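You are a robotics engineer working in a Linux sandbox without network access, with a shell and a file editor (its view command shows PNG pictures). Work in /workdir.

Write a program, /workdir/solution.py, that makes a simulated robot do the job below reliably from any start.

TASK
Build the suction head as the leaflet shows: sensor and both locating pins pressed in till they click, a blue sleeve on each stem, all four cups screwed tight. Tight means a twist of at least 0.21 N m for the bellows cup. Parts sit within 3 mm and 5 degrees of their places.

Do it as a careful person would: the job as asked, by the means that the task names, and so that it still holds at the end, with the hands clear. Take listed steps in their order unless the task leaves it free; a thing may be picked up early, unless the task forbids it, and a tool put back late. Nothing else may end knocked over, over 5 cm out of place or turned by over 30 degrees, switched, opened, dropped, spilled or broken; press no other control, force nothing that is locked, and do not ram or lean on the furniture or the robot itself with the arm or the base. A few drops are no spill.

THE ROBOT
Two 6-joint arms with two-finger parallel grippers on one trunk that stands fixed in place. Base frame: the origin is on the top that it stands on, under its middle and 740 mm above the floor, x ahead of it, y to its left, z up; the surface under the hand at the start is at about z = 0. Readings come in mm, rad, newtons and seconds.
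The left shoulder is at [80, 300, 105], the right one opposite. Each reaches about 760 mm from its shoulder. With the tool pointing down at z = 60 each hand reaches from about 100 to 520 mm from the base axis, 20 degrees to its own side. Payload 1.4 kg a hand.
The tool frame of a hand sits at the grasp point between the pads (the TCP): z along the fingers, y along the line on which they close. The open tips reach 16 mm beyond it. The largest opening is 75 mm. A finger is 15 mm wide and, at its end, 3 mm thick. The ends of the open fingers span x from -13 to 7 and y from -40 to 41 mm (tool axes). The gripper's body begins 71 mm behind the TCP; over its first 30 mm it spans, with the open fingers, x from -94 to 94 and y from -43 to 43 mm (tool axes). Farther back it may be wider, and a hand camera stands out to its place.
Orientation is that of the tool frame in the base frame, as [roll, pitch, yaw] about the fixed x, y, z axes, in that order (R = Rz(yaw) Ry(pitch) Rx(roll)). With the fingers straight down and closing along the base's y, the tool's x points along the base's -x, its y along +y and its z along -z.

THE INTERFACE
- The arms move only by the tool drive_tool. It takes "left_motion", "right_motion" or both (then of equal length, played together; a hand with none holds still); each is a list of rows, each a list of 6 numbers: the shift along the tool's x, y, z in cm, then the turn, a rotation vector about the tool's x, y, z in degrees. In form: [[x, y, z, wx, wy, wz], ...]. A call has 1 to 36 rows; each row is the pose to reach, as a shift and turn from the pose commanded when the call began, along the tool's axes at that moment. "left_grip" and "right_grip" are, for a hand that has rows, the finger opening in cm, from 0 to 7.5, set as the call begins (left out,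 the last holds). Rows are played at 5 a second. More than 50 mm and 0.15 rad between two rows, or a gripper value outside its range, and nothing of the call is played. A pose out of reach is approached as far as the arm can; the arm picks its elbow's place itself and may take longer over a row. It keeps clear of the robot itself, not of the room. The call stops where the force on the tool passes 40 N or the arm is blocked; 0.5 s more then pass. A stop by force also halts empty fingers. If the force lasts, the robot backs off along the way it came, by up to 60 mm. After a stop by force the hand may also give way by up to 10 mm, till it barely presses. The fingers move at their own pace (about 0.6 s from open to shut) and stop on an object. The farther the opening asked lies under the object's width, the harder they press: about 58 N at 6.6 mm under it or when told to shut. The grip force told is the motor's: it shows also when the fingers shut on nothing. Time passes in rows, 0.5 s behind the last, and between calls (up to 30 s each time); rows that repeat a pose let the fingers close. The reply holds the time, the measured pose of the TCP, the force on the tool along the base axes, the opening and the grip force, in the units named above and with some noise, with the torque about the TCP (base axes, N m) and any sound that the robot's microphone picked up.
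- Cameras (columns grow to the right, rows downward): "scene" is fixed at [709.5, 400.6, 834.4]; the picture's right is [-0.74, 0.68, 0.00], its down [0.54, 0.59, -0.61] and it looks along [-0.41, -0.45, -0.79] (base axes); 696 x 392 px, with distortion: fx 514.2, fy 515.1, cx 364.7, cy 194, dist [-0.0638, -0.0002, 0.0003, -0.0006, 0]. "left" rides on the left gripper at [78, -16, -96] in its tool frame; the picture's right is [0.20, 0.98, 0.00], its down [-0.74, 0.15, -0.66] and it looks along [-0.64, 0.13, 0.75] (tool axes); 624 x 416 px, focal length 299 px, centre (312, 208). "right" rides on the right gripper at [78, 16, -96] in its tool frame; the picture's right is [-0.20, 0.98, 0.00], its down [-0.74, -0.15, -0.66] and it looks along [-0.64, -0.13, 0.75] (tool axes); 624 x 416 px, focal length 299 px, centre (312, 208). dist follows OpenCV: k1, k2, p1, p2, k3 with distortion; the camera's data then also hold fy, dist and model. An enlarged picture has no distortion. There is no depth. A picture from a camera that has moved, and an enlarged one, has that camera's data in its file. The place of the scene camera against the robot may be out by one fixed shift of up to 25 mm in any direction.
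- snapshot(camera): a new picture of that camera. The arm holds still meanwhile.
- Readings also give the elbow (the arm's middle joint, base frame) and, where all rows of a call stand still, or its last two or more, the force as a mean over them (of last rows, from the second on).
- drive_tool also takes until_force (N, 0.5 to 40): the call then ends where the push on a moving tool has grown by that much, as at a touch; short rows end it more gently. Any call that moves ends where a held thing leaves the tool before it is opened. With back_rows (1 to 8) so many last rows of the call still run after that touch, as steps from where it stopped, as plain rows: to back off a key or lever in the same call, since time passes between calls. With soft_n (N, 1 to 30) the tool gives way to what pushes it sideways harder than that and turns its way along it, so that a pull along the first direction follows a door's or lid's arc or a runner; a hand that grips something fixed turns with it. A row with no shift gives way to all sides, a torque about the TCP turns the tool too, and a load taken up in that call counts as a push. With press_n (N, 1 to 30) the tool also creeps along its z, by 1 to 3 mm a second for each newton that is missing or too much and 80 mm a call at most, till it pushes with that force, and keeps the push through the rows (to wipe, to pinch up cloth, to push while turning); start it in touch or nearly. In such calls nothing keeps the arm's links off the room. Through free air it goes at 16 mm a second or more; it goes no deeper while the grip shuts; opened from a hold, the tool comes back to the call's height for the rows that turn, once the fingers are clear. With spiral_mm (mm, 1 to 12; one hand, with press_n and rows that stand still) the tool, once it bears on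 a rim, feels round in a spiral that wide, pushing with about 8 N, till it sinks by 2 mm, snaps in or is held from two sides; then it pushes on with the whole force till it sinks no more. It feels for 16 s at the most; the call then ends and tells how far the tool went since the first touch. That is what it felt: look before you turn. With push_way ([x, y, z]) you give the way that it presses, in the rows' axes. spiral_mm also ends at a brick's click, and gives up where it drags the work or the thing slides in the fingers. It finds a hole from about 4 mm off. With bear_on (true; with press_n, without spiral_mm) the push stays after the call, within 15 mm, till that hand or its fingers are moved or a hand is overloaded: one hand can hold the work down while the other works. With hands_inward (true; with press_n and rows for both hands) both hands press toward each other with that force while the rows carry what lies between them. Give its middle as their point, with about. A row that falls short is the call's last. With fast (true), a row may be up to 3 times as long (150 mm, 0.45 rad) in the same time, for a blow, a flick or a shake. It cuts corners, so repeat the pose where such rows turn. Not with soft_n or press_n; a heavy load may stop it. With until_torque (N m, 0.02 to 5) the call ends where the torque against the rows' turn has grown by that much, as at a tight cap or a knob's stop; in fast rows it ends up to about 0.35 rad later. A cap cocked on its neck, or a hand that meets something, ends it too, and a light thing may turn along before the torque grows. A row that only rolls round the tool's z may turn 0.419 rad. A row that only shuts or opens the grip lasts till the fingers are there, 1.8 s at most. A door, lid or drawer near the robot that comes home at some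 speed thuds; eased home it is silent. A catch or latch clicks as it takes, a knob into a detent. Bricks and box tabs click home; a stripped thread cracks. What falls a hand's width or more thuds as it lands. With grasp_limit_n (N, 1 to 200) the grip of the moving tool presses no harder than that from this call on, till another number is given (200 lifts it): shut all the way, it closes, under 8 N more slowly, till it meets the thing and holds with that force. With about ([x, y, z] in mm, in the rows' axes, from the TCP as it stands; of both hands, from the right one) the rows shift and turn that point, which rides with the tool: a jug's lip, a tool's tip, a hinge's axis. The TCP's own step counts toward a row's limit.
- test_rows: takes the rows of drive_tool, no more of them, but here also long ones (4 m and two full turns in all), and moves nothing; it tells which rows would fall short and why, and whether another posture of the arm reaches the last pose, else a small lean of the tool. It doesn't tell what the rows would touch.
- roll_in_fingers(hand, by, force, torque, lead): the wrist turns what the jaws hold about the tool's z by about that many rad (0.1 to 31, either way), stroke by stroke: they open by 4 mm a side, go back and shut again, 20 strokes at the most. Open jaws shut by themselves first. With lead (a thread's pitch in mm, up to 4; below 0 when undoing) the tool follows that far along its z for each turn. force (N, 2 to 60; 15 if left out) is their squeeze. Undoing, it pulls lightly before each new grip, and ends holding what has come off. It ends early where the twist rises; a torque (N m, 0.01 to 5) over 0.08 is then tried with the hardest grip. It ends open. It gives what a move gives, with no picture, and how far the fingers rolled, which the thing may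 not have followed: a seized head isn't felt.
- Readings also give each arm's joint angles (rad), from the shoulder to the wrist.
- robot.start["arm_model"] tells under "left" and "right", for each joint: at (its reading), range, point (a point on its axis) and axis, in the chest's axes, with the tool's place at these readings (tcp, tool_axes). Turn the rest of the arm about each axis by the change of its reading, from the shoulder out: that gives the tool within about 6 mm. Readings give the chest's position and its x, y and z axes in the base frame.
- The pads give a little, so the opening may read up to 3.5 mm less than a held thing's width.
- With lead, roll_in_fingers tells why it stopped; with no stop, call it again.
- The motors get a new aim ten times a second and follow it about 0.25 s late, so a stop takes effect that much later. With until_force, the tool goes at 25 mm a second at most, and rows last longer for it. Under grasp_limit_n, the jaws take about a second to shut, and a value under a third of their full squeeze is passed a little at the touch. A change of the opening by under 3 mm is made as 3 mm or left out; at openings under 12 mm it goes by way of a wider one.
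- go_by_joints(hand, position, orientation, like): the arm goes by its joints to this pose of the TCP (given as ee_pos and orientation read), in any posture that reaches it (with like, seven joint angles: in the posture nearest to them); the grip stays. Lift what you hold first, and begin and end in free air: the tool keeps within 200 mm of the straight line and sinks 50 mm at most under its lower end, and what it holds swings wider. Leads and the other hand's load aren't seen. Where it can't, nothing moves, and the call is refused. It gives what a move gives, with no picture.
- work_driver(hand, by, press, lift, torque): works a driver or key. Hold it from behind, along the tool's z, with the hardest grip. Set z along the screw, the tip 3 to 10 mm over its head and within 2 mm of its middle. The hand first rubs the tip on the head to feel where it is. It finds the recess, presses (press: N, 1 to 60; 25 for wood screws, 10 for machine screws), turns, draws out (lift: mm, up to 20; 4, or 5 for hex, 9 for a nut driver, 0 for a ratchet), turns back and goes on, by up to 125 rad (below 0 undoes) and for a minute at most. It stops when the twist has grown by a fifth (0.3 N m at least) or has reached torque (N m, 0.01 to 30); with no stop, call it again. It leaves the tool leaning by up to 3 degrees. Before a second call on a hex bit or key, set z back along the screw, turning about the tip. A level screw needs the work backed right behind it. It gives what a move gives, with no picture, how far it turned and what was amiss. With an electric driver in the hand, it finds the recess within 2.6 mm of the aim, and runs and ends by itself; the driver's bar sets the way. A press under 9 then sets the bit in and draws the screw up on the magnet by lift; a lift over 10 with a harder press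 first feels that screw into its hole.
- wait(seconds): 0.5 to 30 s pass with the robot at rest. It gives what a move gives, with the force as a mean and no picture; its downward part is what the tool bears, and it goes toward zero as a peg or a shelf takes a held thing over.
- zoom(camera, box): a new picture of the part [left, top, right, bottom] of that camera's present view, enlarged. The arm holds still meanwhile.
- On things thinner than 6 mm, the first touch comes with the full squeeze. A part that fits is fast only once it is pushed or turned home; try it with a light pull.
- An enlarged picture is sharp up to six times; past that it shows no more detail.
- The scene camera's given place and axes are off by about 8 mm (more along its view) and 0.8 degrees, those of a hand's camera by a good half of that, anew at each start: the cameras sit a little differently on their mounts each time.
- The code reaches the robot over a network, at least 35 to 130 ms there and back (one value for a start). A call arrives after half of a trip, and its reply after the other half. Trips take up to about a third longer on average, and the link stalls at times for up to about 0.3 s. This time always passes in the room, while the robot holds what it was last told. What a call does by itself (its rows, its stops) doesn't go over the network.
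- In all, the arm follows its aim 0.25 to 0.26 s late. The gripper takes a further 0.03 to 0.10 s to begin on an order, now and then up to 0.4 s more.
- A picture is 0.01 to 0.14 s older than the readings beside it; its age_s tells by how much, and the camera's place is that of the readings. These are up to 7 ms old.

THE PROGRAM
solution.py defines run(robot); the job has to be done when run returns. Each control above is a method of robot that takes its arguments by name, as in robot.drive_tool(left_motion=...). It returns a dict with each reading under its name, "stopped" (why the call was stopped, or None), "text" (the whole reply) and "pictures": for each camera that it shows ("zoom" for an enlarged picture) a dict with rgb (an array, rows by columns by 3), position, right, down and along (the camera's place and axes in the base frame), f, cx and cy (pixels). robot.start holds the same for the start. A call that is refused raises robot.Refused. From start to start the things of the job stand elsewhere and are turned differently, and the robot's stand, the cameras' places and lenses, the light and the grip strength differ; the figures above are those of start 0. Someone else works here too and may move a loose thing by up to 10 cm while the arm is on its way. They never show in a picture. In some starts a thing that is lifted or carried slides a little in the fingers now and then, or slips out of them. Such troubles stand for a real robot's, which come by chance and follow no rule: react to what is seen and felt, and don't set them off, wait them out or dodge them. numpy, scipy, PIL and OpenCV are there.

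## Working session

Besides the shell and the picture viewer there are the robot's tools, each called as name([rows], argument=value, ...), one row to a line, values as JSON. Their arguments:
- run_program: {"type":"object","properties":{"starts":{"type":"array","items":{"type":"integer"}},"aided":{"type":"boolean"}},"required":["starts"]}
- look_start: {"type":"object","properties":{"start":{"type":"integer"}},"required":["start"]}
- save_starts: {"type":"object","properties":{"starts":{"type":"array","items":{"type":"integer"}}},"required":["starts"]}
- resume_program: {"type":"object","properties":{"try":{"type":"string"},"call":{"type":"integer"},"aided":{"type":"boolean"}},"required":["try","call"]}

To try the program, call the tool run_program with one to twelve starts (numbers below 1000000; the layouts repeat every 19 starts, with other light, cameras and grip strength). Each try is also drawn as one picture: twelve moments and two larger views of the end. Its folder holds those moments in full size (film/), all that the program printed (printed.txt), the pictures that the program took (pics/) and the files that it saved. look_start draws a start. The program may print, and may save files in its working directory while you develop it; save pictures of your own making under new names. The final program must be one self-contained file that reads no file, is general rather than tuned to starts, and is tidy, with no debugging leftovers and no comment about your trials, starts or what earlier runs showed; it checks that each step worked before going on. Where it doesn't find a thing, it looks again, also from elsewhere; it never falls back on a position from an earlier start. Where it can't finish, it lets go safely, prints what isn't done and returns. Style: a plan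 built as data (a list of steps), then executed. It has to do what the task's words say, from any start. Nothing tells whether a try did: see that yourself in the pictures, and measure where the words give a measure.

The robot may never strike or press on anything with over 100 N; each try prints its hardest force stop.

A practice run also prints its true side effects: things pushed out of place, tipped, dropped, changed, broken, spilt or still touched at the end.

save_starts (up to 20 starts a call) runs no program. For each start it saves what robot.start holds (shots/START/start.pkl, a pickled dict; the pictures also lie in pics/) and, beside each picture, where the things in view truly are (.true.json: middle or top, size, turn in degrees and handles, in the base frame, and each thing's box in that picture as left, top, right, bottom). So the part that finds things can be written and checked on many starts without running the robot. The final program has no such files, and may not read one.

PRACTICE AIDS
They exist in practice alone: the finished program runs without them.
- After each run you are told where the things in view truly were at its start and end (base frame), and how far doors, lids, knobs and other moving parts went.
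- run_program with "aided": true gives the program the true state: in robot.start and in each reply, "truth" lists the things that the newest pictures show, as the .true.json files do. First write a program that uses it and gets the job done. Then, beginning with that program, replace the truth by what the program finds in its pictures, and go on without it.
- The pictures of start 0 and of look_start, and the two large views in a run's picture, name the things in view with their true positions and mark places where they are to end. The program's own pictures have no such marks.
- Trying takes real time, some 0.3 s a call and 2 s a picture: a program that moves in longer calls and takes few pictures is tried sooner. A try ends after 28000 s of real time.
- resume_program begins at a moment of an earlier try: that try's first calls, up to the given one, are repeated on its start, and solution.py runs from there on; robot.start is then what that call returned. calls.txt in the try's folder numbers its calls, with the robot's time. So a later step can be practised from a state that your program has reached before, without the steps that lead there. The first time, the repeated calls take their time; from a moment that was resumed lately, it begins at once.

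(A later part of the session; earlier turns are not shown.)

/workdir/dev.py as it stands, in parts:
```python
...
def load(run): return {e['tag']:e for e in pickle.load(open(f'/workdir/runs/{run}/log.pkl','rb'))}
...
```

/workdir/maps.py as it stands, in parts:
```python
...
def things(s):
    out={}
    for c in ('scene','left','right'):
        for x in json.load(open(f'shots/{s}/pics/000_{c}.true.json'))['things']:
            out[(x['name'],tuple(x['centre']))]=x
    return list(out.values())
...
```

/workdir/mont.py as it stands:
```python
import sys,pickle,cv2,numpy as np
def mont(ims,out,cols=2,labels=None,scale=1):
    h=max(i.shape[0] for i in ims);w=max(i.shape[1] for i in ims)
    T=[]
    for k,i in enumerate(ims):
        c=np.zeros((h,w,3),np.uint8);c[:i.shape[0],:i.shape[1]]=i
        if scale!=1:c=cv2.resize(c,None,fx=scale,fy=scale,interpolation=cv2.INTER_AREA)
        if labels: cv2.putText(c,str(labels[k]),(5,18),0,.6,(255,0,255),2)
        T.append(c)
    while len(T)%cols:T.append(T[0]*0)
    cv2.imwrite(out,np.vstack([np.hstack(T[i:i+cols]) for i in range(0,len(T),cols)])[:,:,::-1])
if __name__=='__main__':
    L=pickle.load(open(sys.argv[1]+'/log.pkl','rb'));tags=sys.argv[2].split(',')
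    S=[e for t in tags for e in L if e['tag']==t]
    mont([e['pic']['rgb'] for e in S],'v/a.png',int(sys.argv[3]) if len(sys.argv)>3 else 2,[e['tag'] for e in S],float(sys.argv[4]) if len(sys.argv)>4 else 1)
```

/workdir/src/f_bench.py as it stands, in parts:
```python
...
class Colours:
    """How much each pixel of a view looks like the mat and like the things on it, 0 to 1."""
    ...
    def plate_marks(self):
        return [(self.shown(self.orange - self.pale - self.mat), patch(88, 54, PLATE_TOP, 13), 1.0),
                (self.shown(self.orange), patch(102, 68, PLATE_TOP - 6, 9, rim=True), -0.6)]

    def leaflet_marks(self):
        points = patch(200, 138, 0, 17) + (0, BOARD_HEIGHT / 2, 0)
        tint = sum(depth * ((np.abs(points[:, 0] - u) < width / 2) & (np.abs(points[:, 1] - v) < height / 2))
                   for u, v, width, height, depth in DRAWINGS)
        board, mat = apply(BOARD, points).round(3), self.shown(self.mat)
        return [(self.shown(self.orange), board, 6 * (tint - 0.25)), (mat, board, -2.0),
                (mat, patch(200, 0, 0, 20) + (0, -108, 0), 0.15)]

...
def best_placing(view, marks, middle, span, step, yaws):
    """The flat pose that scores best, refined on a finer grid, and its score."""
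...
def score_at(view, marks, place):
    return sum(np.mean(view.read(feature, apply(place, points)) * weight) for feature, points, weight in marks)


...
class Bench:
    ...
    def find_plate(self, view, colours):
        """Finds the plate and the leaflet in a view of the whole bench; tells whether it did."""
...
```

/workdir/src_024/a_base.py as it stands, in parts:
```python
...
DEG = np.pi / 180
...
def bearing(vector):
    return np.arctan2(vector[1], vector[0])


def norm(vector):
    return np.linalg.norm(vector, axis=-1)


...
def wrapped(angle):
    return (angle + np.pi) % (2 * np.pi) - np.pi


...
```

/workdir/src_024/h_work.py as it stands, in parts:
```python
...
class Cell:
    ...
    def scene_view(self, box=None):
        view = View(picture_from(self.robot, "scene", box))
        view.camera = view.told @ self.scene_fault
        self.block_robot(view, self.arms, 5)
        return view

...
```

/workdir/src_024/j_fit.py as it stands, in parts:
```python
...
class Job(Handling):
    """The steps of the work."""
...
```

```bash
cd /workdir && ls runs/024_start101/pics | head -5 && cat dev.py && cat replay.py && cat maps.py && ls *.py
```

```text
000_left.json
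000_left.png
000_right.json
000_right.png
000_scene.json
import glob,pickle,json,sys
for f in sorted(glob.glob('/workdir/src/*.py')): exec(compile(open(f).read(),f,'exec'),globals())
from mont import mont
DUMP={}
def log(*a,show=None): pass
np.set_printoptions(precision=2, suppress=True, linewidth=200)
def load(run): return {e['tag']:e for e in pickle.load(open(f'/workdir/runs/{run}/log.pkl','rb'))}
def overlay(view,items,sc=2,gamma=.7,crop=None):
    im=cv2.resize((255*(view.rgb/255.)**gamma).astype(np.uint8),None,fx=sc,fy=sc,interpolation=cv2.INTER_CUBIC);allp=[]
    for shape,place in items:
        P,T=shape.edges(inverse(place)[:3,3]);px,n,ok=view.outline(place,P,T);allp.append(px[ok])
        for u,k in zip((px+.5)*sc-.5,ok):
            if abs(u).max()<5000: cv2.circle(im,(int(u[0]*16),int(u[1]*16)),10,(0,255,0) if k else (255,0,0),-1,cv2.LINE_AA,4)
    if crop:
        a=np.vstack(allp);c=((a.min(0)+a.max(0))/2*sc).astype(int) if len(a) else np.array([0,0]);im=cv2.getRectSubPix(im,(crop,crop),(float(c[0]),float(c[1])))
    return im
def tp(r,h): return pose(r[h+'_ee_pos'],Rotation.from_euler('xyz',r[h+'_orientation']).as_matrix())
def block(v,M,w):
    for hl in Fingers(w).hulls(): v.block(apply(v.camera@inverse(M),hl),2*v.f/299)
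def dimfit(items,D,make,free,iters=4,sc=.7):
    # items: dicts views, place_of, x, prior, spread, shows ; make(D)->shape ; finite differences need equal point counts, so use curve distance
    from scipy.spatial import cKDTree
    D=np.array(D,float);free=list(free)
    for it in range(iters):
        H=np.zeros((len(free),)*2);g=np.zeros(len(free));shares=[]
        for I in items:
            mk=I.get('make',make)
            f=fit_edges(I['views'],mk(D),I['place_of'],I['x'],I['prior'],I['spread'],(4,3,2) if it<2 else (2.5,2),I.get('shows'));I['x']=f.x;I['fit']=f;shares.append(f.share)
            eye=inverse(f.place)[:3,3];P,T=mk(D).edges(eye)
            if I.get('shows'): k=I['shows'](apply(f.place,P));P,T=P[k],T[k]
            dP=[]
            for j in free:
                D2=D.copy();D2[j]+=1e-3;Q,_=mk(D2).edges(eye);d,i=cKDTree(Q).query(P);dP.append(np.where(d[:,None]<.01,(Q[i]-P)/1e-3,0))
            A=[];b=[];w=[]
            for v in I['views']:
                px,n,ok=v.outline(f.place,P,T)
                if not ok.any():continue
                gap,st=v.nearest_edges(px[ok],n[ok],(4 if it<2 else 2)*(1.5 if v.f>400 else 1))
                Jx=np.einsum('ni,nik->nk',n[ok],jacobian(lambda y:v.pixels(apply(I['place_of'](y),P[ok])),f.x)[1])
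                Jd=np.stack([((v.pixels(apply(f.place,P[ok]+1e-3*d[ok]))-px[ok])*n[ok]).sum(1)/1e-3 for d in dP],1)
                A.append(np.c_[Jd,Jx]);b.append(gap);w.append(st**2/(st**2+9)/(1+(gap/(sc*(3 if it<2 else 1.3)))**2)**2/.36)
            A,b,w=np.vstack(A),np.concatenate(b),np.concatenate(w);n=len(free)
            HH=A.T@(w[:,None]*A);gg=A.T@(w*b);S=np.diag(1/np.square(I['spread']));HH[n:,n:]+=S;gg[n:]+=S@(I['prior']-f.x)
            K=HH[:n,n:]@np.linalg.inv(HH[n:,n:]);H+=HH[:n,:n]-K@HH[n:,:n];g+=gg[:n]-K@gg[n:]
        D[free]+=np.linalg.solve(H+np.eye(len(free)),g)
    print('dims',D,'sd',np.sqrt(np.diag(np.linalg.inv(H+np.eye(len(free))))),'shares',np.round(shares,2));return D
import pickle,sys,os,types,numpy as np
class Halt(BaseException): pass
def replay(run,upto):
    """state of the run's own program just before call upto+1; returns (namespace, job, records)"""
    st,rec=pickle.load(open(f'/workdir/runs/{run}/rec.pkl','rb'));G={'__name__':'sol'}
    exec(open(f'/workdir/runs/{run}/solution.py').read().split('\nimport time,pickle')[0],G);G['log']=lambda *a,**k:None;G['DUMP']={}
    box={}
    class R:
        start=st;n=0
        class Refused(Exception):pass
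        def __getattr__(s,name):
            def f(**k):
                if s.n>=upto: raise Halt
                assert rec[s.n][0]==name,(s.n,name,rec[s.n][0]);s.n+=1;return rec[s.n-1][2]
            return f
    J=G['Job'];i=J.__init__
    def init(s,r): box['job']=s;i(s,r)
    J.__init__=init
    try:G['run'](R())
    except Halt:pass
    np.set_printoptions(precision=2,suppress=True,linewidth=200)
    return G,box['job'],rec
import pickle,json,numpy as np,cv2
def things(s):
    out={}
    for c in ('scene','left','right'):
        for x in json.load(open(f'shots/{s}/pics/000_{c}.true.json'))['things']:
            out[(x['name'],tuple(x['centre']))]=x
    return list(out.values())
def back(p,uv,z):
    K=np.array([[p['f'],0,p['cx']],[0,p.get('fy',p['f']),p['cy']],[0,0,1]])
    n=cv2.undistortPoints(np.array(uv,float).reshape(-1,1,2),K,np.array(p.get('dist',np.zeros(5)),float)).reshape(-1,2)
    d=n[:,:1]*p['right']+n[:,1:]*p['down']+p['along']
    return p['position']+d*((z-p['position'][2])/d[:,2:])
if __name__=='__main__':
  ims=[]
  for s in range(19):
    d=pickle.load(open(f'shots/{s}/start.pkl','rb'))
    im=np.full((400,400,3),255,np.uint8)
    sc=0.3
    P=lambda x,y:(int(200-y*sc),int(330-x*sc))
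    for sy in (300,-300):
        cv2.circle(im,P(60,sy),12,(0,0,0),-1); cv2.circle(im,P(60,sy),int(500*sc),(200,200,200),1)
    cv2.circle(im,P(0,0),10,(90,90,90),-1)
    for x in things(s):
        c=x['centre'];n=x['name']
        if n in('leaflet','pin holder'):
            a=np.radians(x['yaw']);R=np.array([[np.cos(a),-np.sin(a)],[np.sin(a),np.cos(a)]])
            pts=[P(*(c[:2]+R@np.array([i*x['size'][0]/2,j*x['size'][1]/2]))) for i,j in((1,1),(1,-1),(-1,-1),(-1,1))]
            cv2.polylines(im,[np.array(pts)],True,(0,128,0),1)
        else:
            col={'spacer sleeve':(255,0,0),'bellows cup':(0,0,0),'locating pin':(128,128,128),'part sensor':(0,100,255)}[n]
            cv2.circle(im,P(*c[:2]),int(x['size'][0]/2*sc)+1,col,-1)
    p=d['pictures']['scene'];h=cv2.cvtColor(p['rgb'],cv2.COLOR_RGB2HSV)
    m=((h[...,0]>12)&(h[...,0]<28)&(h[...,1]>170)&(h[...,2]>120)).astype(np.uint8)
    n,l,st,_=cv2.connectedComponentsWithStats(m);k=1+np.argmax(st[1:,4])
    w=back(p,np.argwhere(l==k)[:,::-1],60)
    r=cv2.minAreaRect(w[:,:2].astype(np.float32));print(s,np.round(r[0]),np.round(r[1]),round(r[2]),len(things(s)))
    cv2.polylines(im,[np.array([P(*q) for q in cv2.boxPoints(r)])],True,(0,180,255),2)
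    for hnd in('left','right'):
        cv2.drawMarker(im,P(*d[hnd+'_ee_pos'][:2]),(0,0,255))
    cv2.putText(im,str(s),(10,30),0,1,(0,0,255),2);cv2.rectangle(im,(0,0),(399,399),(0,0,0))
    ims.append(im)
  ims.append(ims[0]*0)
  cv2.imwrite('v/maps.png',np.vstack([np.hstack(ims[i:i+5]) for i in range(0,20,5)]))
build.py
cal.py
cal2.py
cal3.py
calls.py
dev.py
devtail.py
dv.py
dv2.py
dv3.py
dv4.py
e1.py
e2.py
e3.py
e4.py
e5.py
ed.py
f1.py
f2.py
f3.py
f4.py
f5.py
f6.py
f7.py
f8.py
fr.py
fr2.py
g1.py
k1.py
kin0.py
l1.py
lint.py
maps.py
mont.py
p1.py
p2.py
q1.py
q10.py
q11.py
q12.py
q13.py
q14.py
q15.py
q16.py
q17.py
q18.py
q19.py
q2.py
q20.py
q21.py
q3.py
q4.py
q5.py
q6.py
q7.py
q8.py
q9.py
r1.py
r2.py
replay.py
show.py
solution.py
t1.py
t2.py
t3.py
t4.py
t5.py
t6.py
t7.py
vis0.py
x1.py
xlib.py
```

save_starts(starts=[101,200,201,202,203,204,205,206,207,208,209,210,211,212,213,214,215,216,217,218])

```text
shots/101: start.pkl, pics/000_scene.true.json, pics/000_right.true.json, pics/000_left.true.json
shots/200: start.pkl, pics/000_scene.true.json, pics/000_right.true.json, pics/000_left.true.json
shots/201: start.pkl, pics/000_scene.true.json, pics/000_right.true.json, pics/000_left.true.json
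shots/202: start.pkl, pics/000_scene.true.json, pics/000_right.true.json, pics/000_left.true.json
shots/203: start.pkl, pics/000_scene.true.json, pics/000_right.true.json, pics/000_left.true.json
shots/204: start.pkl, pics/000_scene.true.json, pics/000_right.true.json, pics/000_left.true.json
shots/205: start.pkl, pics/000_scene.true.json, pics/000_right.true.json, pics/000_left.true.json
shots/206: start.pkl, pics/000_scene.true.json, pics/000_right.true.json, pics/000_left.true.json
shots/207: start.pkl, pics/000_scene.true.json, pics/000_right.true.json, pics/000_left.true.json
shots/208: start.pkl, pics/000_scene.true.json, pics/000_right.true.json, pics/000_left.true.json
shots/209: start.pkl, pics/000_scene.true.json, pics/000_right.true.json, pics/000_left.true.json
shots/210: start.pkl, pics/000_scene.true.json, pics/000_right.true.json, pics/000_left.true.json
shots/211: start.pkl, pics/000_scene.true.json, pics/000_right.true.json, pics/000_left.true.json
shots/212: start.pkl, pics/000_scene.true.json, pics/000_right.true.json, pics/000_left.true.json
shots/213: start.pkl, pics/000_scene.true.json, pics/000_right.true.json, pics/000_left.true.json
shots/214: start.pkl, pics/000_scene.true.json, pics/000_right.true.json, pics/000_left.true.json
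shots/215: start.pkl, pics/000_scene.true.json, pics/000_right.true.json, pics/000_left.true.json
shots/216: start.pkl, pics/000_scene.true.json, pics/000_right.true.json, pics/000_left.true.json
shots/217: start.pkl, pics/000_scene.true.json, pics/000_right.true.json, pics/000_left.true.json
shots/218: start.pkl, pics/000_scene.true.json, pics/000_right.true.json, pics/000_left.true.json
```

```bash
cd /workdir && cat > u1.py <<'E'
from dev import *
import maps,os
def mk(s):
    class R:
        start=pickle.load(open(f'shots/{s}/start.pkl','rb'))
        def snapshot(s,camera): return s.start
    return Job(R())
if __name__=='__main__':
  for s in sys.argv[1:] or sorted(os.listdir('shots'),key=int):
    j=mk(s);v=j.scene_view();c=Colours(v);b=j.bench
    place,score=best_placing(v,c.plate_marks(),(300,0),450,9,np.arange(0,180,6)*DEG)
    ok=b.find_plate(v,c)
    ls=score_at(v,c.leaflet_marks(),b.leaflet)
    T=[t for t in maps.things(s) if t['name']=='leaflet']
    e=(b.leaflet[:2,3]-T[0]['centre'][:2], wrapped(bearing(b.leaflet[:,0])-T[0]['yaw']*DEG)/DEG) if T else None
    print(s,int(s)%19,ok,round(score,2),round(float(ls),2),b.plate[:2,3].round(),round(bearing(b.plate[:,0])/DEG),e and (e[0].round(),round(e[1])))
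E
python u1.py; python -c "
import cv2,numpy as np
a=cv2.imread('shots/101/pics/000_scene.png');b=cv2.imread('shots/6/pics/000_scene.png');cv2.imwrite('v/a.png',np.vstack([a,b]))"
```

```text
0 0 True 0.98 0.41 [351. -84.] -178 (array([ -9., -23.]), 0)
1 1 True 0.96 0.57 [ 306. -297.] -90 None
2 2 True 0.99 0.59 [ 357. -216.] -45 (array([  3., -20.]), -1)
3 3 True 0.94 0.6 [300.  63.] -135 (array([ 2., -9.]), 0)
4 4 True 0.94 0.48 [300. 114.] -90 (array([-14.,   7.]), 0)
5 5 True 0.98 0.58 [ 354. -189.] -45 (array([-2., 18.]), 0)
6 6 True 0.97 0.53 [ 360. -174.] -45 (array([ 1., 21.]), 3)
7 7 True 0.92 0.51 [ 351. -219.] -44 (array([ -3., -24.]), 0)
8 8 True 0.96 0.54 [ 351. -168.] -44 (array([-9., 28.]), 4)
9 9 True 0.98 0.56 [ 363. -168.] -45 (array([21., 27.]), 0)
10 10 True 0.97 0.55 [ 360. -210.] -45 (array([ 13., -17.]), 0)
11 11 True 0.96 0.51 [ 360. -213.] -45 (array([ 10., -23.]), 2)
12 12 True 0.98 0.51 [ 363. -222.] -90 None
13 13 True 0.89 0.58 [ 357. -204.] -45 (array([  8., -11.]), -1)
14 14 True 0.87 0.6 [ 369. -201.] -44 (array([ 26., -12.]), 1)
15 15 True 0.99 0.59 [ 345. -186.] -45 (array([-8., 12.]), 0)
16 16 True 0.97 0.55 [ 345. -198.] -45 (array([-3., -6.]), 0)
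17 17 True 0.98 0.57 [ 348. -249.] -89 (array([-14., -11.]), 0)
18 18 True 0.85 0.28 [342. 219.] -90 (array([32.,  9.]), 0)
19 0 True 0.98 0.24 [363. -93.] -178 (array([ 11., -32.]), 1)
20 1 True 0.96 0.59 [ 312. -288.] -89 None
21 2 True 0.97 0.56 [ 333. -177.] -45 (array([-9., 15.]), -1)
22 3 True 0.93 0.58 [327.  69.] -136 (array([33., -3.]), -1)
23 4 True 0.97 0.54 [309.  99.] -92 (array([ -1., -20.]), -2)
24 5 True 0.98 0.58 [ 387. -183.] -45 (array([35., 20.]), -1)
25 6 True 0.44 0.59 [ 354. -183.] -44 (array([-5., 16.]), 0)
26 7 True 0.97 0.59 [ 366. -201.] -45 (array([12., -2.]), 0)
27 8 True 0.96 0.55 [ 357. -207.] -45 (array([-3., -3.]), -1)
28 9 True 0.98 0.59 [ 357. -213.] -46 (array([  3., -14.]), -1)
29 10 True 0.97 0.47 [ 351. -189.] -45 (array([0., 0.]), 0)
30 11 True 0.98 0.59 [ 375. -213.] -45 (array([ 17., -11.]), 0)
31 12 True 0.98 0.56 [ 387. -237.] -90 None
32 13 True 0.9 0.5 [ 348. -180.] -45 (array([-9., 21.]), -1)
33 14 True 0.9 0.56 [ 354. -180.] -45 (array([-9., 25.]), 1)
34 15 True 0.94 0.53 [ 342. -171.] -44 (array([ 1., 15.]), -2)
35 16 True 0.93 0.54 [ 345. -171.] -45 (array([-7., 29.]), 0)
36 17 True 0.94 0.53 [ 369. -252.] -90 (array([  7., -14.]), 0)
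37 18 True 0.8 0.29 [336. 249.] -90 (array([26., 27.]), -1)
101 6 False 0.1 0.58 [ 330. -177.] -41 (array([-29.,  18.]), 1)
200 10 True 0.98 0.65 [ 363. -177.] -44 (array([ 8., 24.]), 2)
201 11 True 0.95 0.54 [ 354. -183.] -44 (array([-8., 19.]), 0)
202 12 True 0.98 0.6 [ 354. -249.] -90 None
203 13 True 0.91 0.59 [ 360. -204.] -45 (array([ 3., -7.]), -1)
204 14 True 0.94 0.57 [ 369. -207.] -45 (array([ 10., -10.]), 3)
205 15 True 0.97 0.55 [ 357. -198.] -45 (array([4., 0.]), -1)
206 16 True 0.78 0.49 [ 372. -219.] -45 (array([ 20., -23.]), 0)
207 17 True 0.92 0.41 [ 348. -210.] -90 (array([-14.,  20.]), 0)
208 18 False 0.24 0.34 [315. 234.] -90 (array([ 5., 28.]), -1)
209 0 True 0.97 0.29 [354. -66.] 178 (array([-10.,  -9.]), -2)
210 1 True 0.97 0.59 [ 324. -276.] -90 None
211 2 True 0.98 0.57 [ 369. -195.] -45 (array([15.,  5.]), -1)
212 3 False 0.16 0.17 [429.   0.] 130 (array([271., -52.]), -66)
213 4 True 0.98 0.55 [321. 114.] -90 (array([ 7., -1.]), 2)
214 5 True 0.98 0.52 [ 357. -180.] -45 (array([ 9., 23.]), -1)
215 6 True 0.53 0.56 [ 351. -213.] -44 (array([  0., -14.]), -1)
216 7 True 0.96 0.52 [ 375. -204.] -45 (array([ 25., -13.]), 3)
217 8 True 0.97 0.27 [ 351. -198.] -45 (array([-1., -2.]), -1)
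218 9 True 0.96 0.6 [ 357. -213.] -45 (array([  3., -18.]), 1)
```

View /workdir/v/a.png

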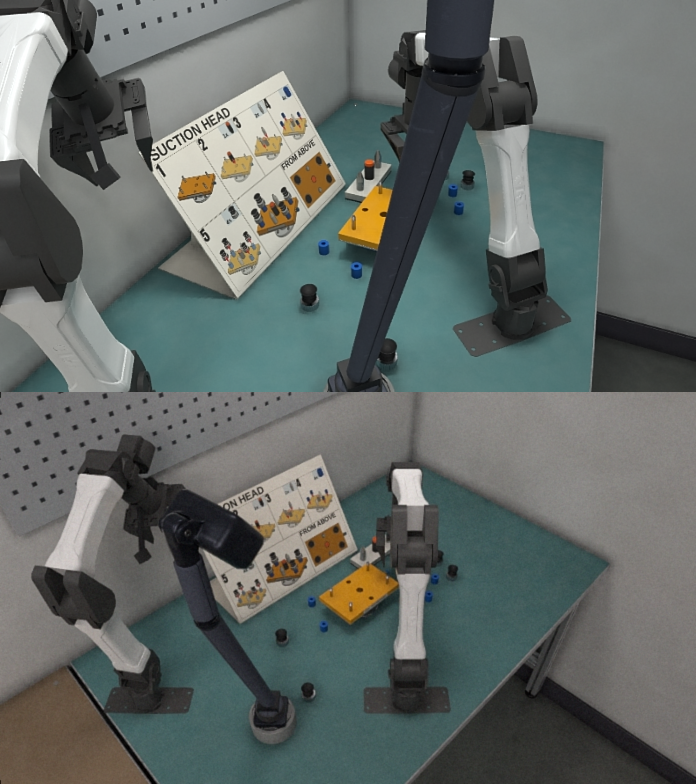

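```bash
cd /workdir && cat > u2.py <<'E'
from u1 import *
ims=[]
for s in sys.argv[1:]:
    j=mk(s);v=j.scene_view();im=v.rgb.copy();im[v.blocked>0]=(im[v.blocked>0]*.7+[60,0,0]).astype(np.uint8);cv2.putText(im,s,(10,30),0,1,(255,255,0),2);ims.append(im)
    print(s,v.camera[:3,3].round(),v.camera[:3,2].round(2),round(v.f))
if len(ims)%2: ims.append(ims[0]*0)
cv2.imwrite('v/a.png',np.vstack([np.hstack(ims[i:i+2]) for i in range(0,len(ims),2)])[...,::-1])
E
python u2.py 101 208 212 215 25 217
```

```text
101 [-386.  128.  627.] [ 0.78 -0.29 -0.55] 493
208 [  78.  360. 1042.] [ 0.2  -0.25 -0.95] 456
212 [276. 593. 870.] [-0.06 -0.57 -0.82] 473
215 [-160. -306. 1334.] [ 0.37  0.09 -0.92] 514
25 [  88. -366. 1038.] [ 0.29  0.09 -0.95] 514
217 [-363.  -79.  800.] [ 0.71 -0.14 -0.7 ] 514
```

View /workdir/v/a.png

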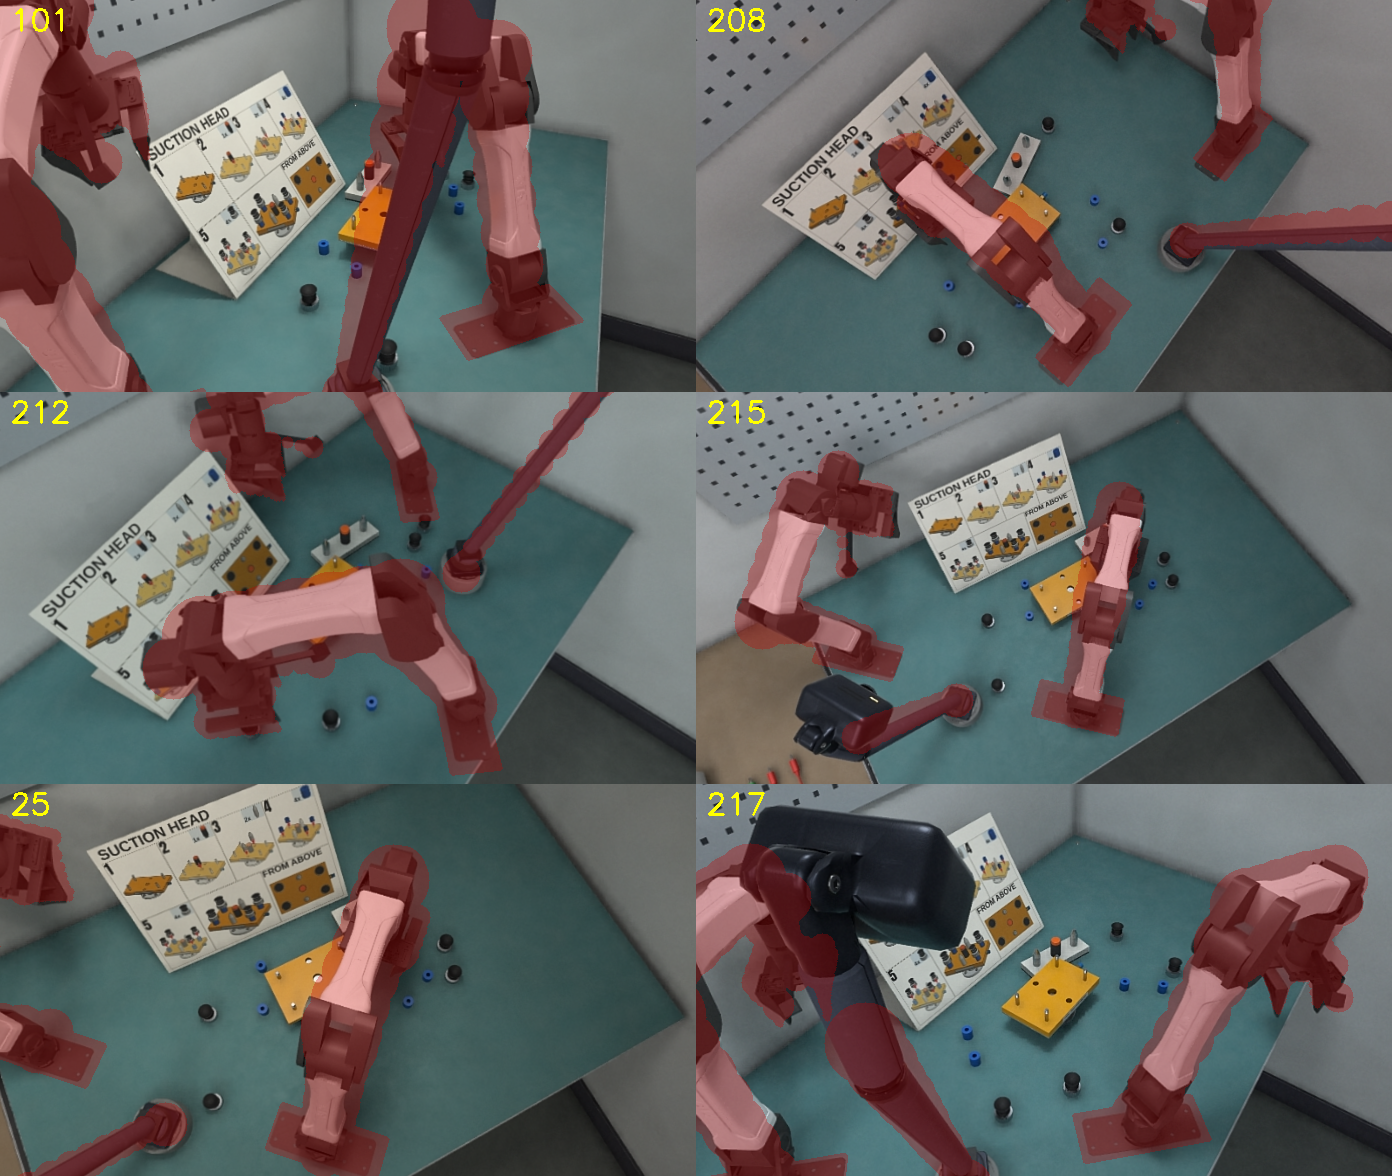

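save_starts(starts=[219,220,221,222,223,224,225,226,227,228,229,230,231,232,233,234,235,236,237,238])

```text
shots/219: start.pkl, pics/000_scene.true.json, pics/000_right.true.json, pics/000_left.true.json
shots/220: start.pkl, pics/000_scene.true.json, pics/000_right.true.json, pics/000_left.true.json
shots/221: start.pkl, pics/000_scene.true.json, pics/000_right.true.json, pics/000_left.true.json
shots/222: start.pkl, pics/000_scene.true.json, pics/000_right.true.json, pics/000_left.true.json
shots/223: start.pkl, pics/000_scene.true.json, pics/000_right.true.json, pics/000_left.true.json
shots/224: start.pkl, pics/000_scene.true.json, pics/000_right.true.json, pics/000_left.true.json
shots/225: start.pkl, pics/000_scene.true.json, pics/000_right.true.json, pics/000_left.true.json
shots/226: start.pkl, pics/000_scene.true.json, pics/000_right.true.json, pics/000_left.true.json
shots/227: start.pkl, pics/000_scene.true.json, pics/000_right.true.json, pics/000_left.true.json
shots/228: start.pkl, pics/000_scene.true.json, pics/000_right.true.json, pics/000_left.true.json
shots/229: start.pkl, pics/000_scene.true.json, pics/000_right.true.json, pics/000_left.true.json
shots/230: start.pkl, pics/000_scene.true.json, pics/000_right.true.json, pics/000_left.true.json
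shots/231: start.pkl, pics/000_scene.true.json, pics/000_right.true.json, pics/000_left.true.json
shots/232: start.pkl, pics/000_scene.true.json, pics/000_right.true.json, pics/000_left.true.json
shots/233: start.pkl, pics/000_scene.true.json, pics/000_right.true.json, pics/000_left.true.json
shots/234: start.pkl, pics/000_scene.true.json, pics/000_right.true.json, pics/000_left.true.json
shots/235: start.pkl, pics/000_scene.true.json, pics/000_right.true.json, pics/000_left.true.json
shots/236: start.pkl, pics/000_scene.true.json, pics/000_right.true.json, pics/000_left.true.json
shots/237: start.pkl, pics/000_scene.true.json, pics/000_right.true.json, pics/000_left.true.json
shots/238: start.pkl, pics/000_scene.true.json, pics/000_right.true.json, pics/000_left.true.json
```

save_starts(starts=[239,240,241,242,243,244,245,246,247,248,249,250,251,252,253,254,255,256,257,258])

```text
shots/239: start.pkl, pics/000_scene.true.json, pics/000_right.true.json, pics/000_left.true.json
shots/240: start.pkl, pics/000_scene.true.json, pics/000_right.true.json, pics/000_left.true.json
shots/241: start.pkl, pics/000_scene.true.json, pics/000_right.true.json, pics/000_left.true.json
shots/242: start.pkl, pics/000_scene.true.json, pics/000_right.true.json, pics/000_left.true.json
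shots/243: start.pkl, pics/000_scene.true.json, pics/000_right.true.json, pics/000_left.true.json
shots/244: start.pkl, pics/000_scene.true.json, pics/000_right.true.json, pics/000_left.true.json
shots/245: start.pkl, pics/000_scene.true.json, pics/000_right.true.json, pics/000_left.true.json
shots/246: start.pkl, pics/000_scene.true.json, pics/000_right.true.json, pics/000_left.true.json
shots/247: start.pkl, pics/000_scene.true.json, pics/000_right.true.json, pics/000_left.true.json
shots/248: start.pkl, pics/000_scene.true.json, pics/000_right.true.json, pics/000_left.true.json
shots/249: start.pkl, pics/000_scene.true.json, pics/000_right.true.json, pics/000_left.true.json
shots/250: start.pkl, pics/000_scene.true.json, pics/000_right.true.json, pics/000_left.true.json
shots/251: start.pkl, pics/000_scene.true.json, pics/000_right.true.json, pics/000_left.true.json
shots/252: start.pkl, pics/000_scene.true.json, pics/000_right.true.json, pics/000_left.true.json
shots/253: start.pkl, pics/000_scene.true.json, pics/000_right.true.json, pics/000_left.true.json
shots/254: start.pkl, pics/000_scene.true.json, pics/000_right.true.json, pics/000_left.true.json
shots/255: start.pkl, pics/000_scene.true.json, pics/000_right.true.json, pics/000_left.true.json
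shots/256: start.pkl, pics/000_scene.true.json, pics/000_right.true.json, pics/000_left.true.json
shots/257: start.pkl, pics/000_scene.true.json, pics/000_right.true.json, pics/000_left.true.json
shots/258: start.pkl, pics/000_scene.true.json, pics/000_right.true.json, pics/000_left.true.json
```

save_starts(starts=[259,260,261,262,263,264,265,266,267,268,269,270,271,272,273,274,275,276,277,278])

```text
shots/259: start.pkl, pics/000_scene.true.json, pics/000_right.true.json, pics/000_left.true.json
shots/260: start.pkl, pics/000_scene.true.json, pics/000_right.true.json, pics/000_left.true.json
shots/261: start.pkl, pics/000_scene.true.json, pics/000_right.true.json, pics/000_left.true.json
shots/262: start.pkl, pics/000_scene.true.json, pics/000_right.true.json, pics/000_left.true.json
shots/263: start.pkl, pics/000_scene.true.json, pics/000_right.true.json, pics/000_left.true.json
shots/264: start.pkl, pics/000_scene.true.json, pics/000_right.true.json, pics/000_left.true.json
shots/265: start.pkl, pics/000_scene.true.json, pics/000_right.true.json, pics/000_left.true.json
shots/266: start.pkl, pics/000_scene.true.json, pics/000_right.true.json, pics/000_left.true.json
shots/267: start.pkl, pics/000_scene.true.json, pics/000_right.true.json, pics/000_left.true.json
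shots/268: start.pkl, pics/000_scene.true.json, pics/000_right.true.json, pics/000_left.true.json
shots/269: start.pkl, pics/000_scene.true.json, pics/000_right.true.json, pics/000_left.true.json
shots/270: start.pkl, pics/000_scene.true.json, pics/000_right.true.json, pics/000_left.true.json
shots/271: start.pkl, pics/000_scene.true.json, pics/000_right.true.json, pics/000_left.true.json
shots/272: start.pkl, pics/000_scene.true.json, pics/000_right.true.json, pics/000_left.true.json
shots/273: start.pkl, pics/000_scene.true.json, pics/000_right.true.json, pics/000_left.true.json
shots/274: start.pkl, pics/000_scene.true.json, pics/000_right.true.json, pics/000_left.true.json
shots/275: start.pkl, pics/000_scene.true.json, pics/000_right.true.json, pics/000_left.true.json
shots/276: start.pkl, pics/000_scene.true.json, pics/000_right.true.json, pics/000_left.true.json
shots/277: start.pkl, pics/000_scene.true.json, pics/000_right.true.json, pics/000_left.true.json
shots/278: start.pkl, pics/000_scene.true.json, pics/000_right.true.json, pics/000_left.true.json
```

save_starts(starts=[279,280,281,282,283,284,285,286,287,288,289,290,291,292,293,294,295,296,297,298])

```text
shots/279: start.pkl, pics/000_scene.true.json, pics/000_right.true.json, pics/000_left.true.json
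shots/280: start.pkl, pics/000_scene.true.json, pics/000_right.true.json, pics/000_left.true.json
shots/281: start.pkl, pics/000_scene.true.json, pics/000_right.true.json, pics/000_left.true.json
shots/282: start.pkl, pics/000_scene.true.json, pics/000_right.true.json, pics/000_left.true.json
shots/283: start.pkl, pics/000_scene.true.json, pics/000_right.true.json, pics/000_left.true.json
shots/284: start.pkl, pics/000_scene.true.json, pics/000_right.true.json, pics/000_left.true.json
shots/285: start.pkl, pics/000_scene.true.json, pics/000_right.true.json, pics/000_left.true.json
shots/286: start.pkl, pics/000_scene.true.json, pics/000_right.true.json, pics/000_left.true.json
shots/287: start.pkl, pics/000_scene.true.json, pics/000_right.true.json, pics/000_left.true.json
shots/288: start.pkl, pics/000_scene.true.json, pics/000_right.true.json, pics/000_left.true.json
shots/289: start.pkl, pics/000_scene.true.json, pics/000_right.true.json, pics/000_left.true.json
shots/290: start.pkl, pics/000_scene.true.json, pics/000_right.true.json, pics/000_left.true.json
shots/291: start.pkl, pics/000_scene.true.json, pics/000_right.true.json, pics/000_left.true.json
shots/292: start.pkl, pics/000_scene.true.json, pics/000_right.true.json, pics/000_left.true.json
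shots/293: start.pkl, pics/000_scene.true.json, pics/000_right.true.json, pics/000_left.true.json
shots/294: start.pkl, pics/000_scene.true.json, pics/000_right.true.json, pics/000_left.true.json
shots/295: start.pkl, pics/000_scene.true.json, pics/000_right.true.json, pics/000_left.true.json
shots/296: start.pkl, pics/000_scene.true.json, pics/000_right.true.json, pics/000_left.true.json
shots/297: start.pkl, pics/000_scene.true.json, pics/000_right.true.json, pics/000_left.true.json
shots/298: start.pkl, pics/000_scene.true.json, pics/000_right.true.json, pics/000_left.true.json
```

save_starts(starts=[299,300,301,302,303,304,305,306,307,308,309,310,311,312,313,314,315,316,317,318])

```text
shots/299: start.pkl, pics/000_scene.true.json, pics/000_right.true.json, pics/000_left.true.json
shots/300: start.pkl, pics/000_scene.true.json, pics/000_right.true.json, pics/000_left.true.json
shots/301: start.pkl, pics/000_scene.true.json, pics/000_right.true.json, pics/000_left.true.json
shots/302: start.pkl, pics/000_scene.true.json, pics/000_right.true.json, pics/000_left.true.json
shots/303: start.pkl, pics/000_scene.true.json, pics/000_right.true.json, pics/000_left.true.json
shots/304: start.pkl, pics/000_scene.true.json, pics/000_right.true.json, pics/000_left.true.json
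shots/305: start.pkl, pics/000_scene.true.json, pics/000_right.true.json, pics/000_left.true.json
shots/306: start.pkl, pics/000_scene.true.json, pics/000_right.true.json, pics/000_left.true.json
shots/307: start.pkl, pics/000_scene.true.json, pics/000_right.true.json, pics/000_left.true.json
shots/308: start.pkl, pics/000_scene.true.json, pics/000_right.true.json, pics/000_left.true.json
shots/309: start.pkl, pics/000_scene.true.json, pics/000_right.true.json, pics/000_left.true.json
shots/310: start.pkl, pics/000_scene.true.json, pics/000_right.true.json, pics/000_left.true.json
shots/311: start.pkl, pics/000_scene.true.json, pics/000_right.true.json, pics/000_left.true.json
shots/312: start.pkl, pics/000_scene.true.json, pics/000_right.true.json, pics/000_left.true.json
shots/313: start.pkl, pics/000_scene.true.json, pics/000_right.true.json, pics/000_left.true.json
shots/314: start.pkl, pics/000_scene.true.json, pics/000_right.true.json, pics/000_left.true.json
shots/315: start.pkl, pics/000_scene.true.json, pics/000_right.true.json, pics/000_left.true.json
shots/316: start.pkl, pics/000_scene.true.json, pics/000_right.true.json, pics/000_left.true.json
shots/317: start.pkl, pics/000_scene.true.json, pics/000_right.true.json, pics/000_left.true.json
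shots/318: start.pkl, pics/000_scene.true.json, pics/000_right.true.json, pics/000_left.true.json
```

```bash
cd /workdir && cat > u3.py <<'E'
from u1 import *
import collections
S=sorted(os.listdir('shots'),key=int)
# true leaflet per layout
L={};
for s in S:
    for t in maps.things(s):
        if t['name']=='leaflet': L[int(s)%19]=t
print(sorted(L))
R={}
for s in S:
    j=mk(s);v=j.scene_view();c=Colours(v);b=j.bench
    place,score=best_placing(v,c.plate_marks(),(300,0),450,9,np.arange(0,180,6)*DEG)
    ok=b.find_plate(v,c)
    ls=score_at(v,c.leaflet_marks(),b.leaflet)
    R[s]=(ok,score,ls,b.plate,b.leaflet,v.camera)
pickle.dump((R,L),open('u3.pkl','wb'))
P=collections.defaultdict(list)
for s,r in R.items():
    if r[1]>.8:P[int(s)%19].append(np.r_[r[3][:2,3],bearing(r[3][:,0])])
P={k:np.median(v,0) for k,v in P.items()}
for s,(ok,score,ls,pl,lf,cam) in R.items():
    k=int(s)%19;T=L.get(k)
    e=(lf[:2,3]-T['centre'][:2], wrapped(bearing(lf[:,0])-T['yaw']*DEG)/DEG) if T else None
    pe=pl[:2,3]-P[k][:2];pa=wrapped(2*(bearing(pl[:,0])-P[k][2]))/2/DEG
    if not ok or score<.7 or ls<.3 or norm(pe)>38 or abs(pa)>3 or e and (norm(e[0]-pe)>20 or abs(e[1])>4):
        print(s,k,ok,round(score,2),round(float(ls),2),pe.round(),round(pa),e and ((e[0]-pe).round(),round(e[1])),cam[:3,3].round())
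print(len(R))
E
time python u3.py
```

```text
[0, 2, 3, 4, 5, 6, 7, 8, 9, 10, 11, 13, 14, 15, 16, 17, 18]
0 0 True 0.98 0.41 [-6. -8.] -88 (array([ -3., -16.]), 0) [710. 401. 834.]
5 5 True 0.98 0.58 [-3. -6.] 0 (array([ 1., 24.]), 0) [ 322. -926.  797.]
8 8 True 0.96 0.54 [ 0. 30.] 1 (array([-9., -2.]), 4) [-450. -100.  694.]
9 9 True 0.98 0.56 [-4. 24.] 0 (array([26.,  3.]), 0) [-454. -260.  720.]
14 14 True 0.87 0.6 [  0. -21.] 1 (array([26.,  9.]), 1) [-431. -221.  776.]
18 18 True 0.85 0.28 [3. 0.] 0 (array([29.,  9.]), 0) [-394. 1021.  788.]
19 0 True 0.98 0.24 [  6. -16.] -88 (array([  5., -16.]), 1) [834. 321. 791.]
24 5 True 0.98 0.58 [30.  0.] 0 (array([ 5., 20.]), -1) [ 340. -904.  819.]
25 6 True 0.44 0.59 [ 8. 12.] 1 (array([-12.,   4.]), 0) [  88. -366. 1038.]
33 14 True 0.9 0.56 [-15.   0.] 0 (array([ 6., 25.]), 1) [-447. -261.  756.]
37 18 True 0.8 0.29 [-3. 30.] 0 (array([29., -3.]), -1) [-431.  991.  795.]
101 6 False 0.1 0.58 [-16.  18.] 4 (array([-12.,   0.]), 1) [-386.  128.  627.]
207 17 True 0.92 0.41 [-22.  32.] 0 (array([  8., -12.]), 0) [-328.  490. 1113.]
208 18 False 0.24 0.34 [-24.  15.] 0 (array([29., 13.]), -1) [  78.  360. 1042.]
209 0 True 0.97 0.29 [-3. 10.] 89 (array([ -7., -20.]), -2) [871. 279. 777.]
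212 3 False 0.16 0.17 [129. -63.] 84 (array([142.,  11.]), -66) [276. 593. 870.]
214 5 True 0.98 0.52 [0. 3.] 0 (array([ 9., 20.]), -1) [ 412. -794.  910.]
215 6 True 0.53 0.56 [  4. -18.] 1 (array([-4.,  4.]), -1) [-160. -306. 1334.]
217 8 True 0.97 0.27 [0. 0.] 0 (array([-1., -2.]), -1) [-363.  -79.  800.]
223 14 True 0.92 0.58 [ 6. 12.] 0 (array([18., 17.]), 3) [-492. -211.  694.]
224 15 True 0.94 0.2 [ 20. -24.] 0 (array([224., 118.]), -114) [-422.   21.  696.]
227 18 True 0.56 0.49 [-3. -3.] 0 (array([25.,  5.]), 0) [ -72.  244. 1400.]
228 0 True 0.99 0.36 [12. 14.] -89 (array([ -3., -20.]), 0) [856. 403. 724.]
229 1 True 0.95 0.53 [-3. 42.] 0 None [-97. 527. 717.]
232 4 True 0.88 0.24 [-14. -21.] 0 (array([ 154., -193.]), -168) [ 86. 870. 525.]
233 5 True 0.97 0.56 [21. -6.] 0 (array([ 1., 24.]), 0) [ 337. -893.  832.]
237 9 True 0.96 0.54 [ 4. -6.] 0 (array([26.,  3.]), 1) [-342. -214.  850.]
242 14 True 0.8 0.58 [ 18. -30.] 0 (array([14., 21.]), 0) [-410. -254.  800.]
246 18 True 0.42 0.48 [-21.  -6.] 0 (array([29., 13.]), -1) [  82.  339. 1049.]
247 0 True 0.91 0.23 [-27. -22.] -89 (array([-107.,   32.]), -150) [955. 278. 689.]
250 3 True 0.67 0.5 [-3.  6.] -2 (array([  2., -13.]), 0) [-48.  34. 986.]
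252 5 True 0.99 0.64 [-6.  0.] 0 (array([ 5., 20.]), -1) [ 342. -779.  931.]
255 8 True 0.77 0.55 [54.  6.] 0 (array([ 11., -10.]), 2) [-790. -209.  830.]
256 9 True 0.97 0.58 [14. 15.] 0 (array([18., 11.]), -1) [ 439. -838.  860.]
261 14 True 0.95 0.64 [-33. -18.] 0 (array([14., 17.]), 0) [-416. -174.  792.]
263 16 False 0.55 0.12 [ 64. -14.] 78 (array([ 70., 206.]), -45) [-467.   62. 1151.]
265 18 True 0.48 0.48 [-45. -24.] -1 (array([25., 17.]), -1) [-115.  306. 1381.]
266 0 True 0.98 0.53 [-6.  4.] -88 (array([ -7., -16.]), 1) [-111.  314.  805.]
270 4 True 0.77 0.37 [ 34. -30.] 6 (array([ -82., -285.]), -147) [-267. 1186.  425.]
271 5 False 0.35 0.54 [-30.   0.] 1 (array([ 5., 12.]), -1) [-378.  141.  690.]
272 6 False 0.27 0.57 [20. -3.] 2 (array([-8.,  0.]), -1) [ 127. -390. 1043.]
280 14 True 0.89 0.58 [0. 9.] 1 (array([14., 21.]), 0) [-533. -256.  625.]
281 15 True 0.96 0.59 [ 38. -21.] 0 (array([-4.,  2.]), -1) [ 529. -750.  927.]
284 18 True 0.86 0.51 [  0. -18.] -1 (array([29.,  9.]), -3) [ -15.  172. 1060.]
285 0 True 0.97 0.22 [ 3. -4.] -89 (array([  1., -16.]), -2) [924. 297. 716.]
289 4 False 0.31 0.27 [-4. 27.] 0 (array([-14.,  -1.]), -3) [-358. 1177. 1270.]
299 14 True 0.97 0.52 [-6. 12.] 0 (array([14., 25.]), 0) [-462. -167.  732.]
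303 18 False 0.25 0.39 [ -9. -18.] -7 (array([25.,  9.]), -1) [  26.  372. 1030.]
304 0 True 0.97 0.47 [30. 22.] -89 (array([  1., -12.]), 1) [-90. 308. 823.]
308 4 True 0.85 0.34 [-10.  48.] 0 (array([-6., -5.]), 0) [-164. 1204.  496.]
318 14 True 0.75 0.25 [-21. -36.] -1 (array([70., 29.]), -23) [ 350. -931.  760.]
158
real	1m53.738s
user	1m37.164s
sys	0m1.241s
```

```bash
cd /workdir && python u2.py 224 232 247 270 318 263 289 271
```

```text
224 [-422.   21.  696.] [ 0.79 -0.2  -0.58] 514
232 [ 86. 870. 525.] [ 0.16 -0.88 -0.46] 514
247 [955. 278. 689.] [-0.68 -0.32 -0.66] 489
270 [-267. 1186.  425.] [ 0.39 -0.89 -0.22] 514
318 [ 350. -931.  760.] [-0.04  0.71 -0.7 ] 487
263 [-467.   62. 1151.] [ 0.57 -0.27 -0.78] 514
289 [-358. 1177. 1270.] [ 0.35 -0.67 -0.65] 514
271 [-378.  141.  690.] [ 0.71 -0.35 -0.61] 502
```

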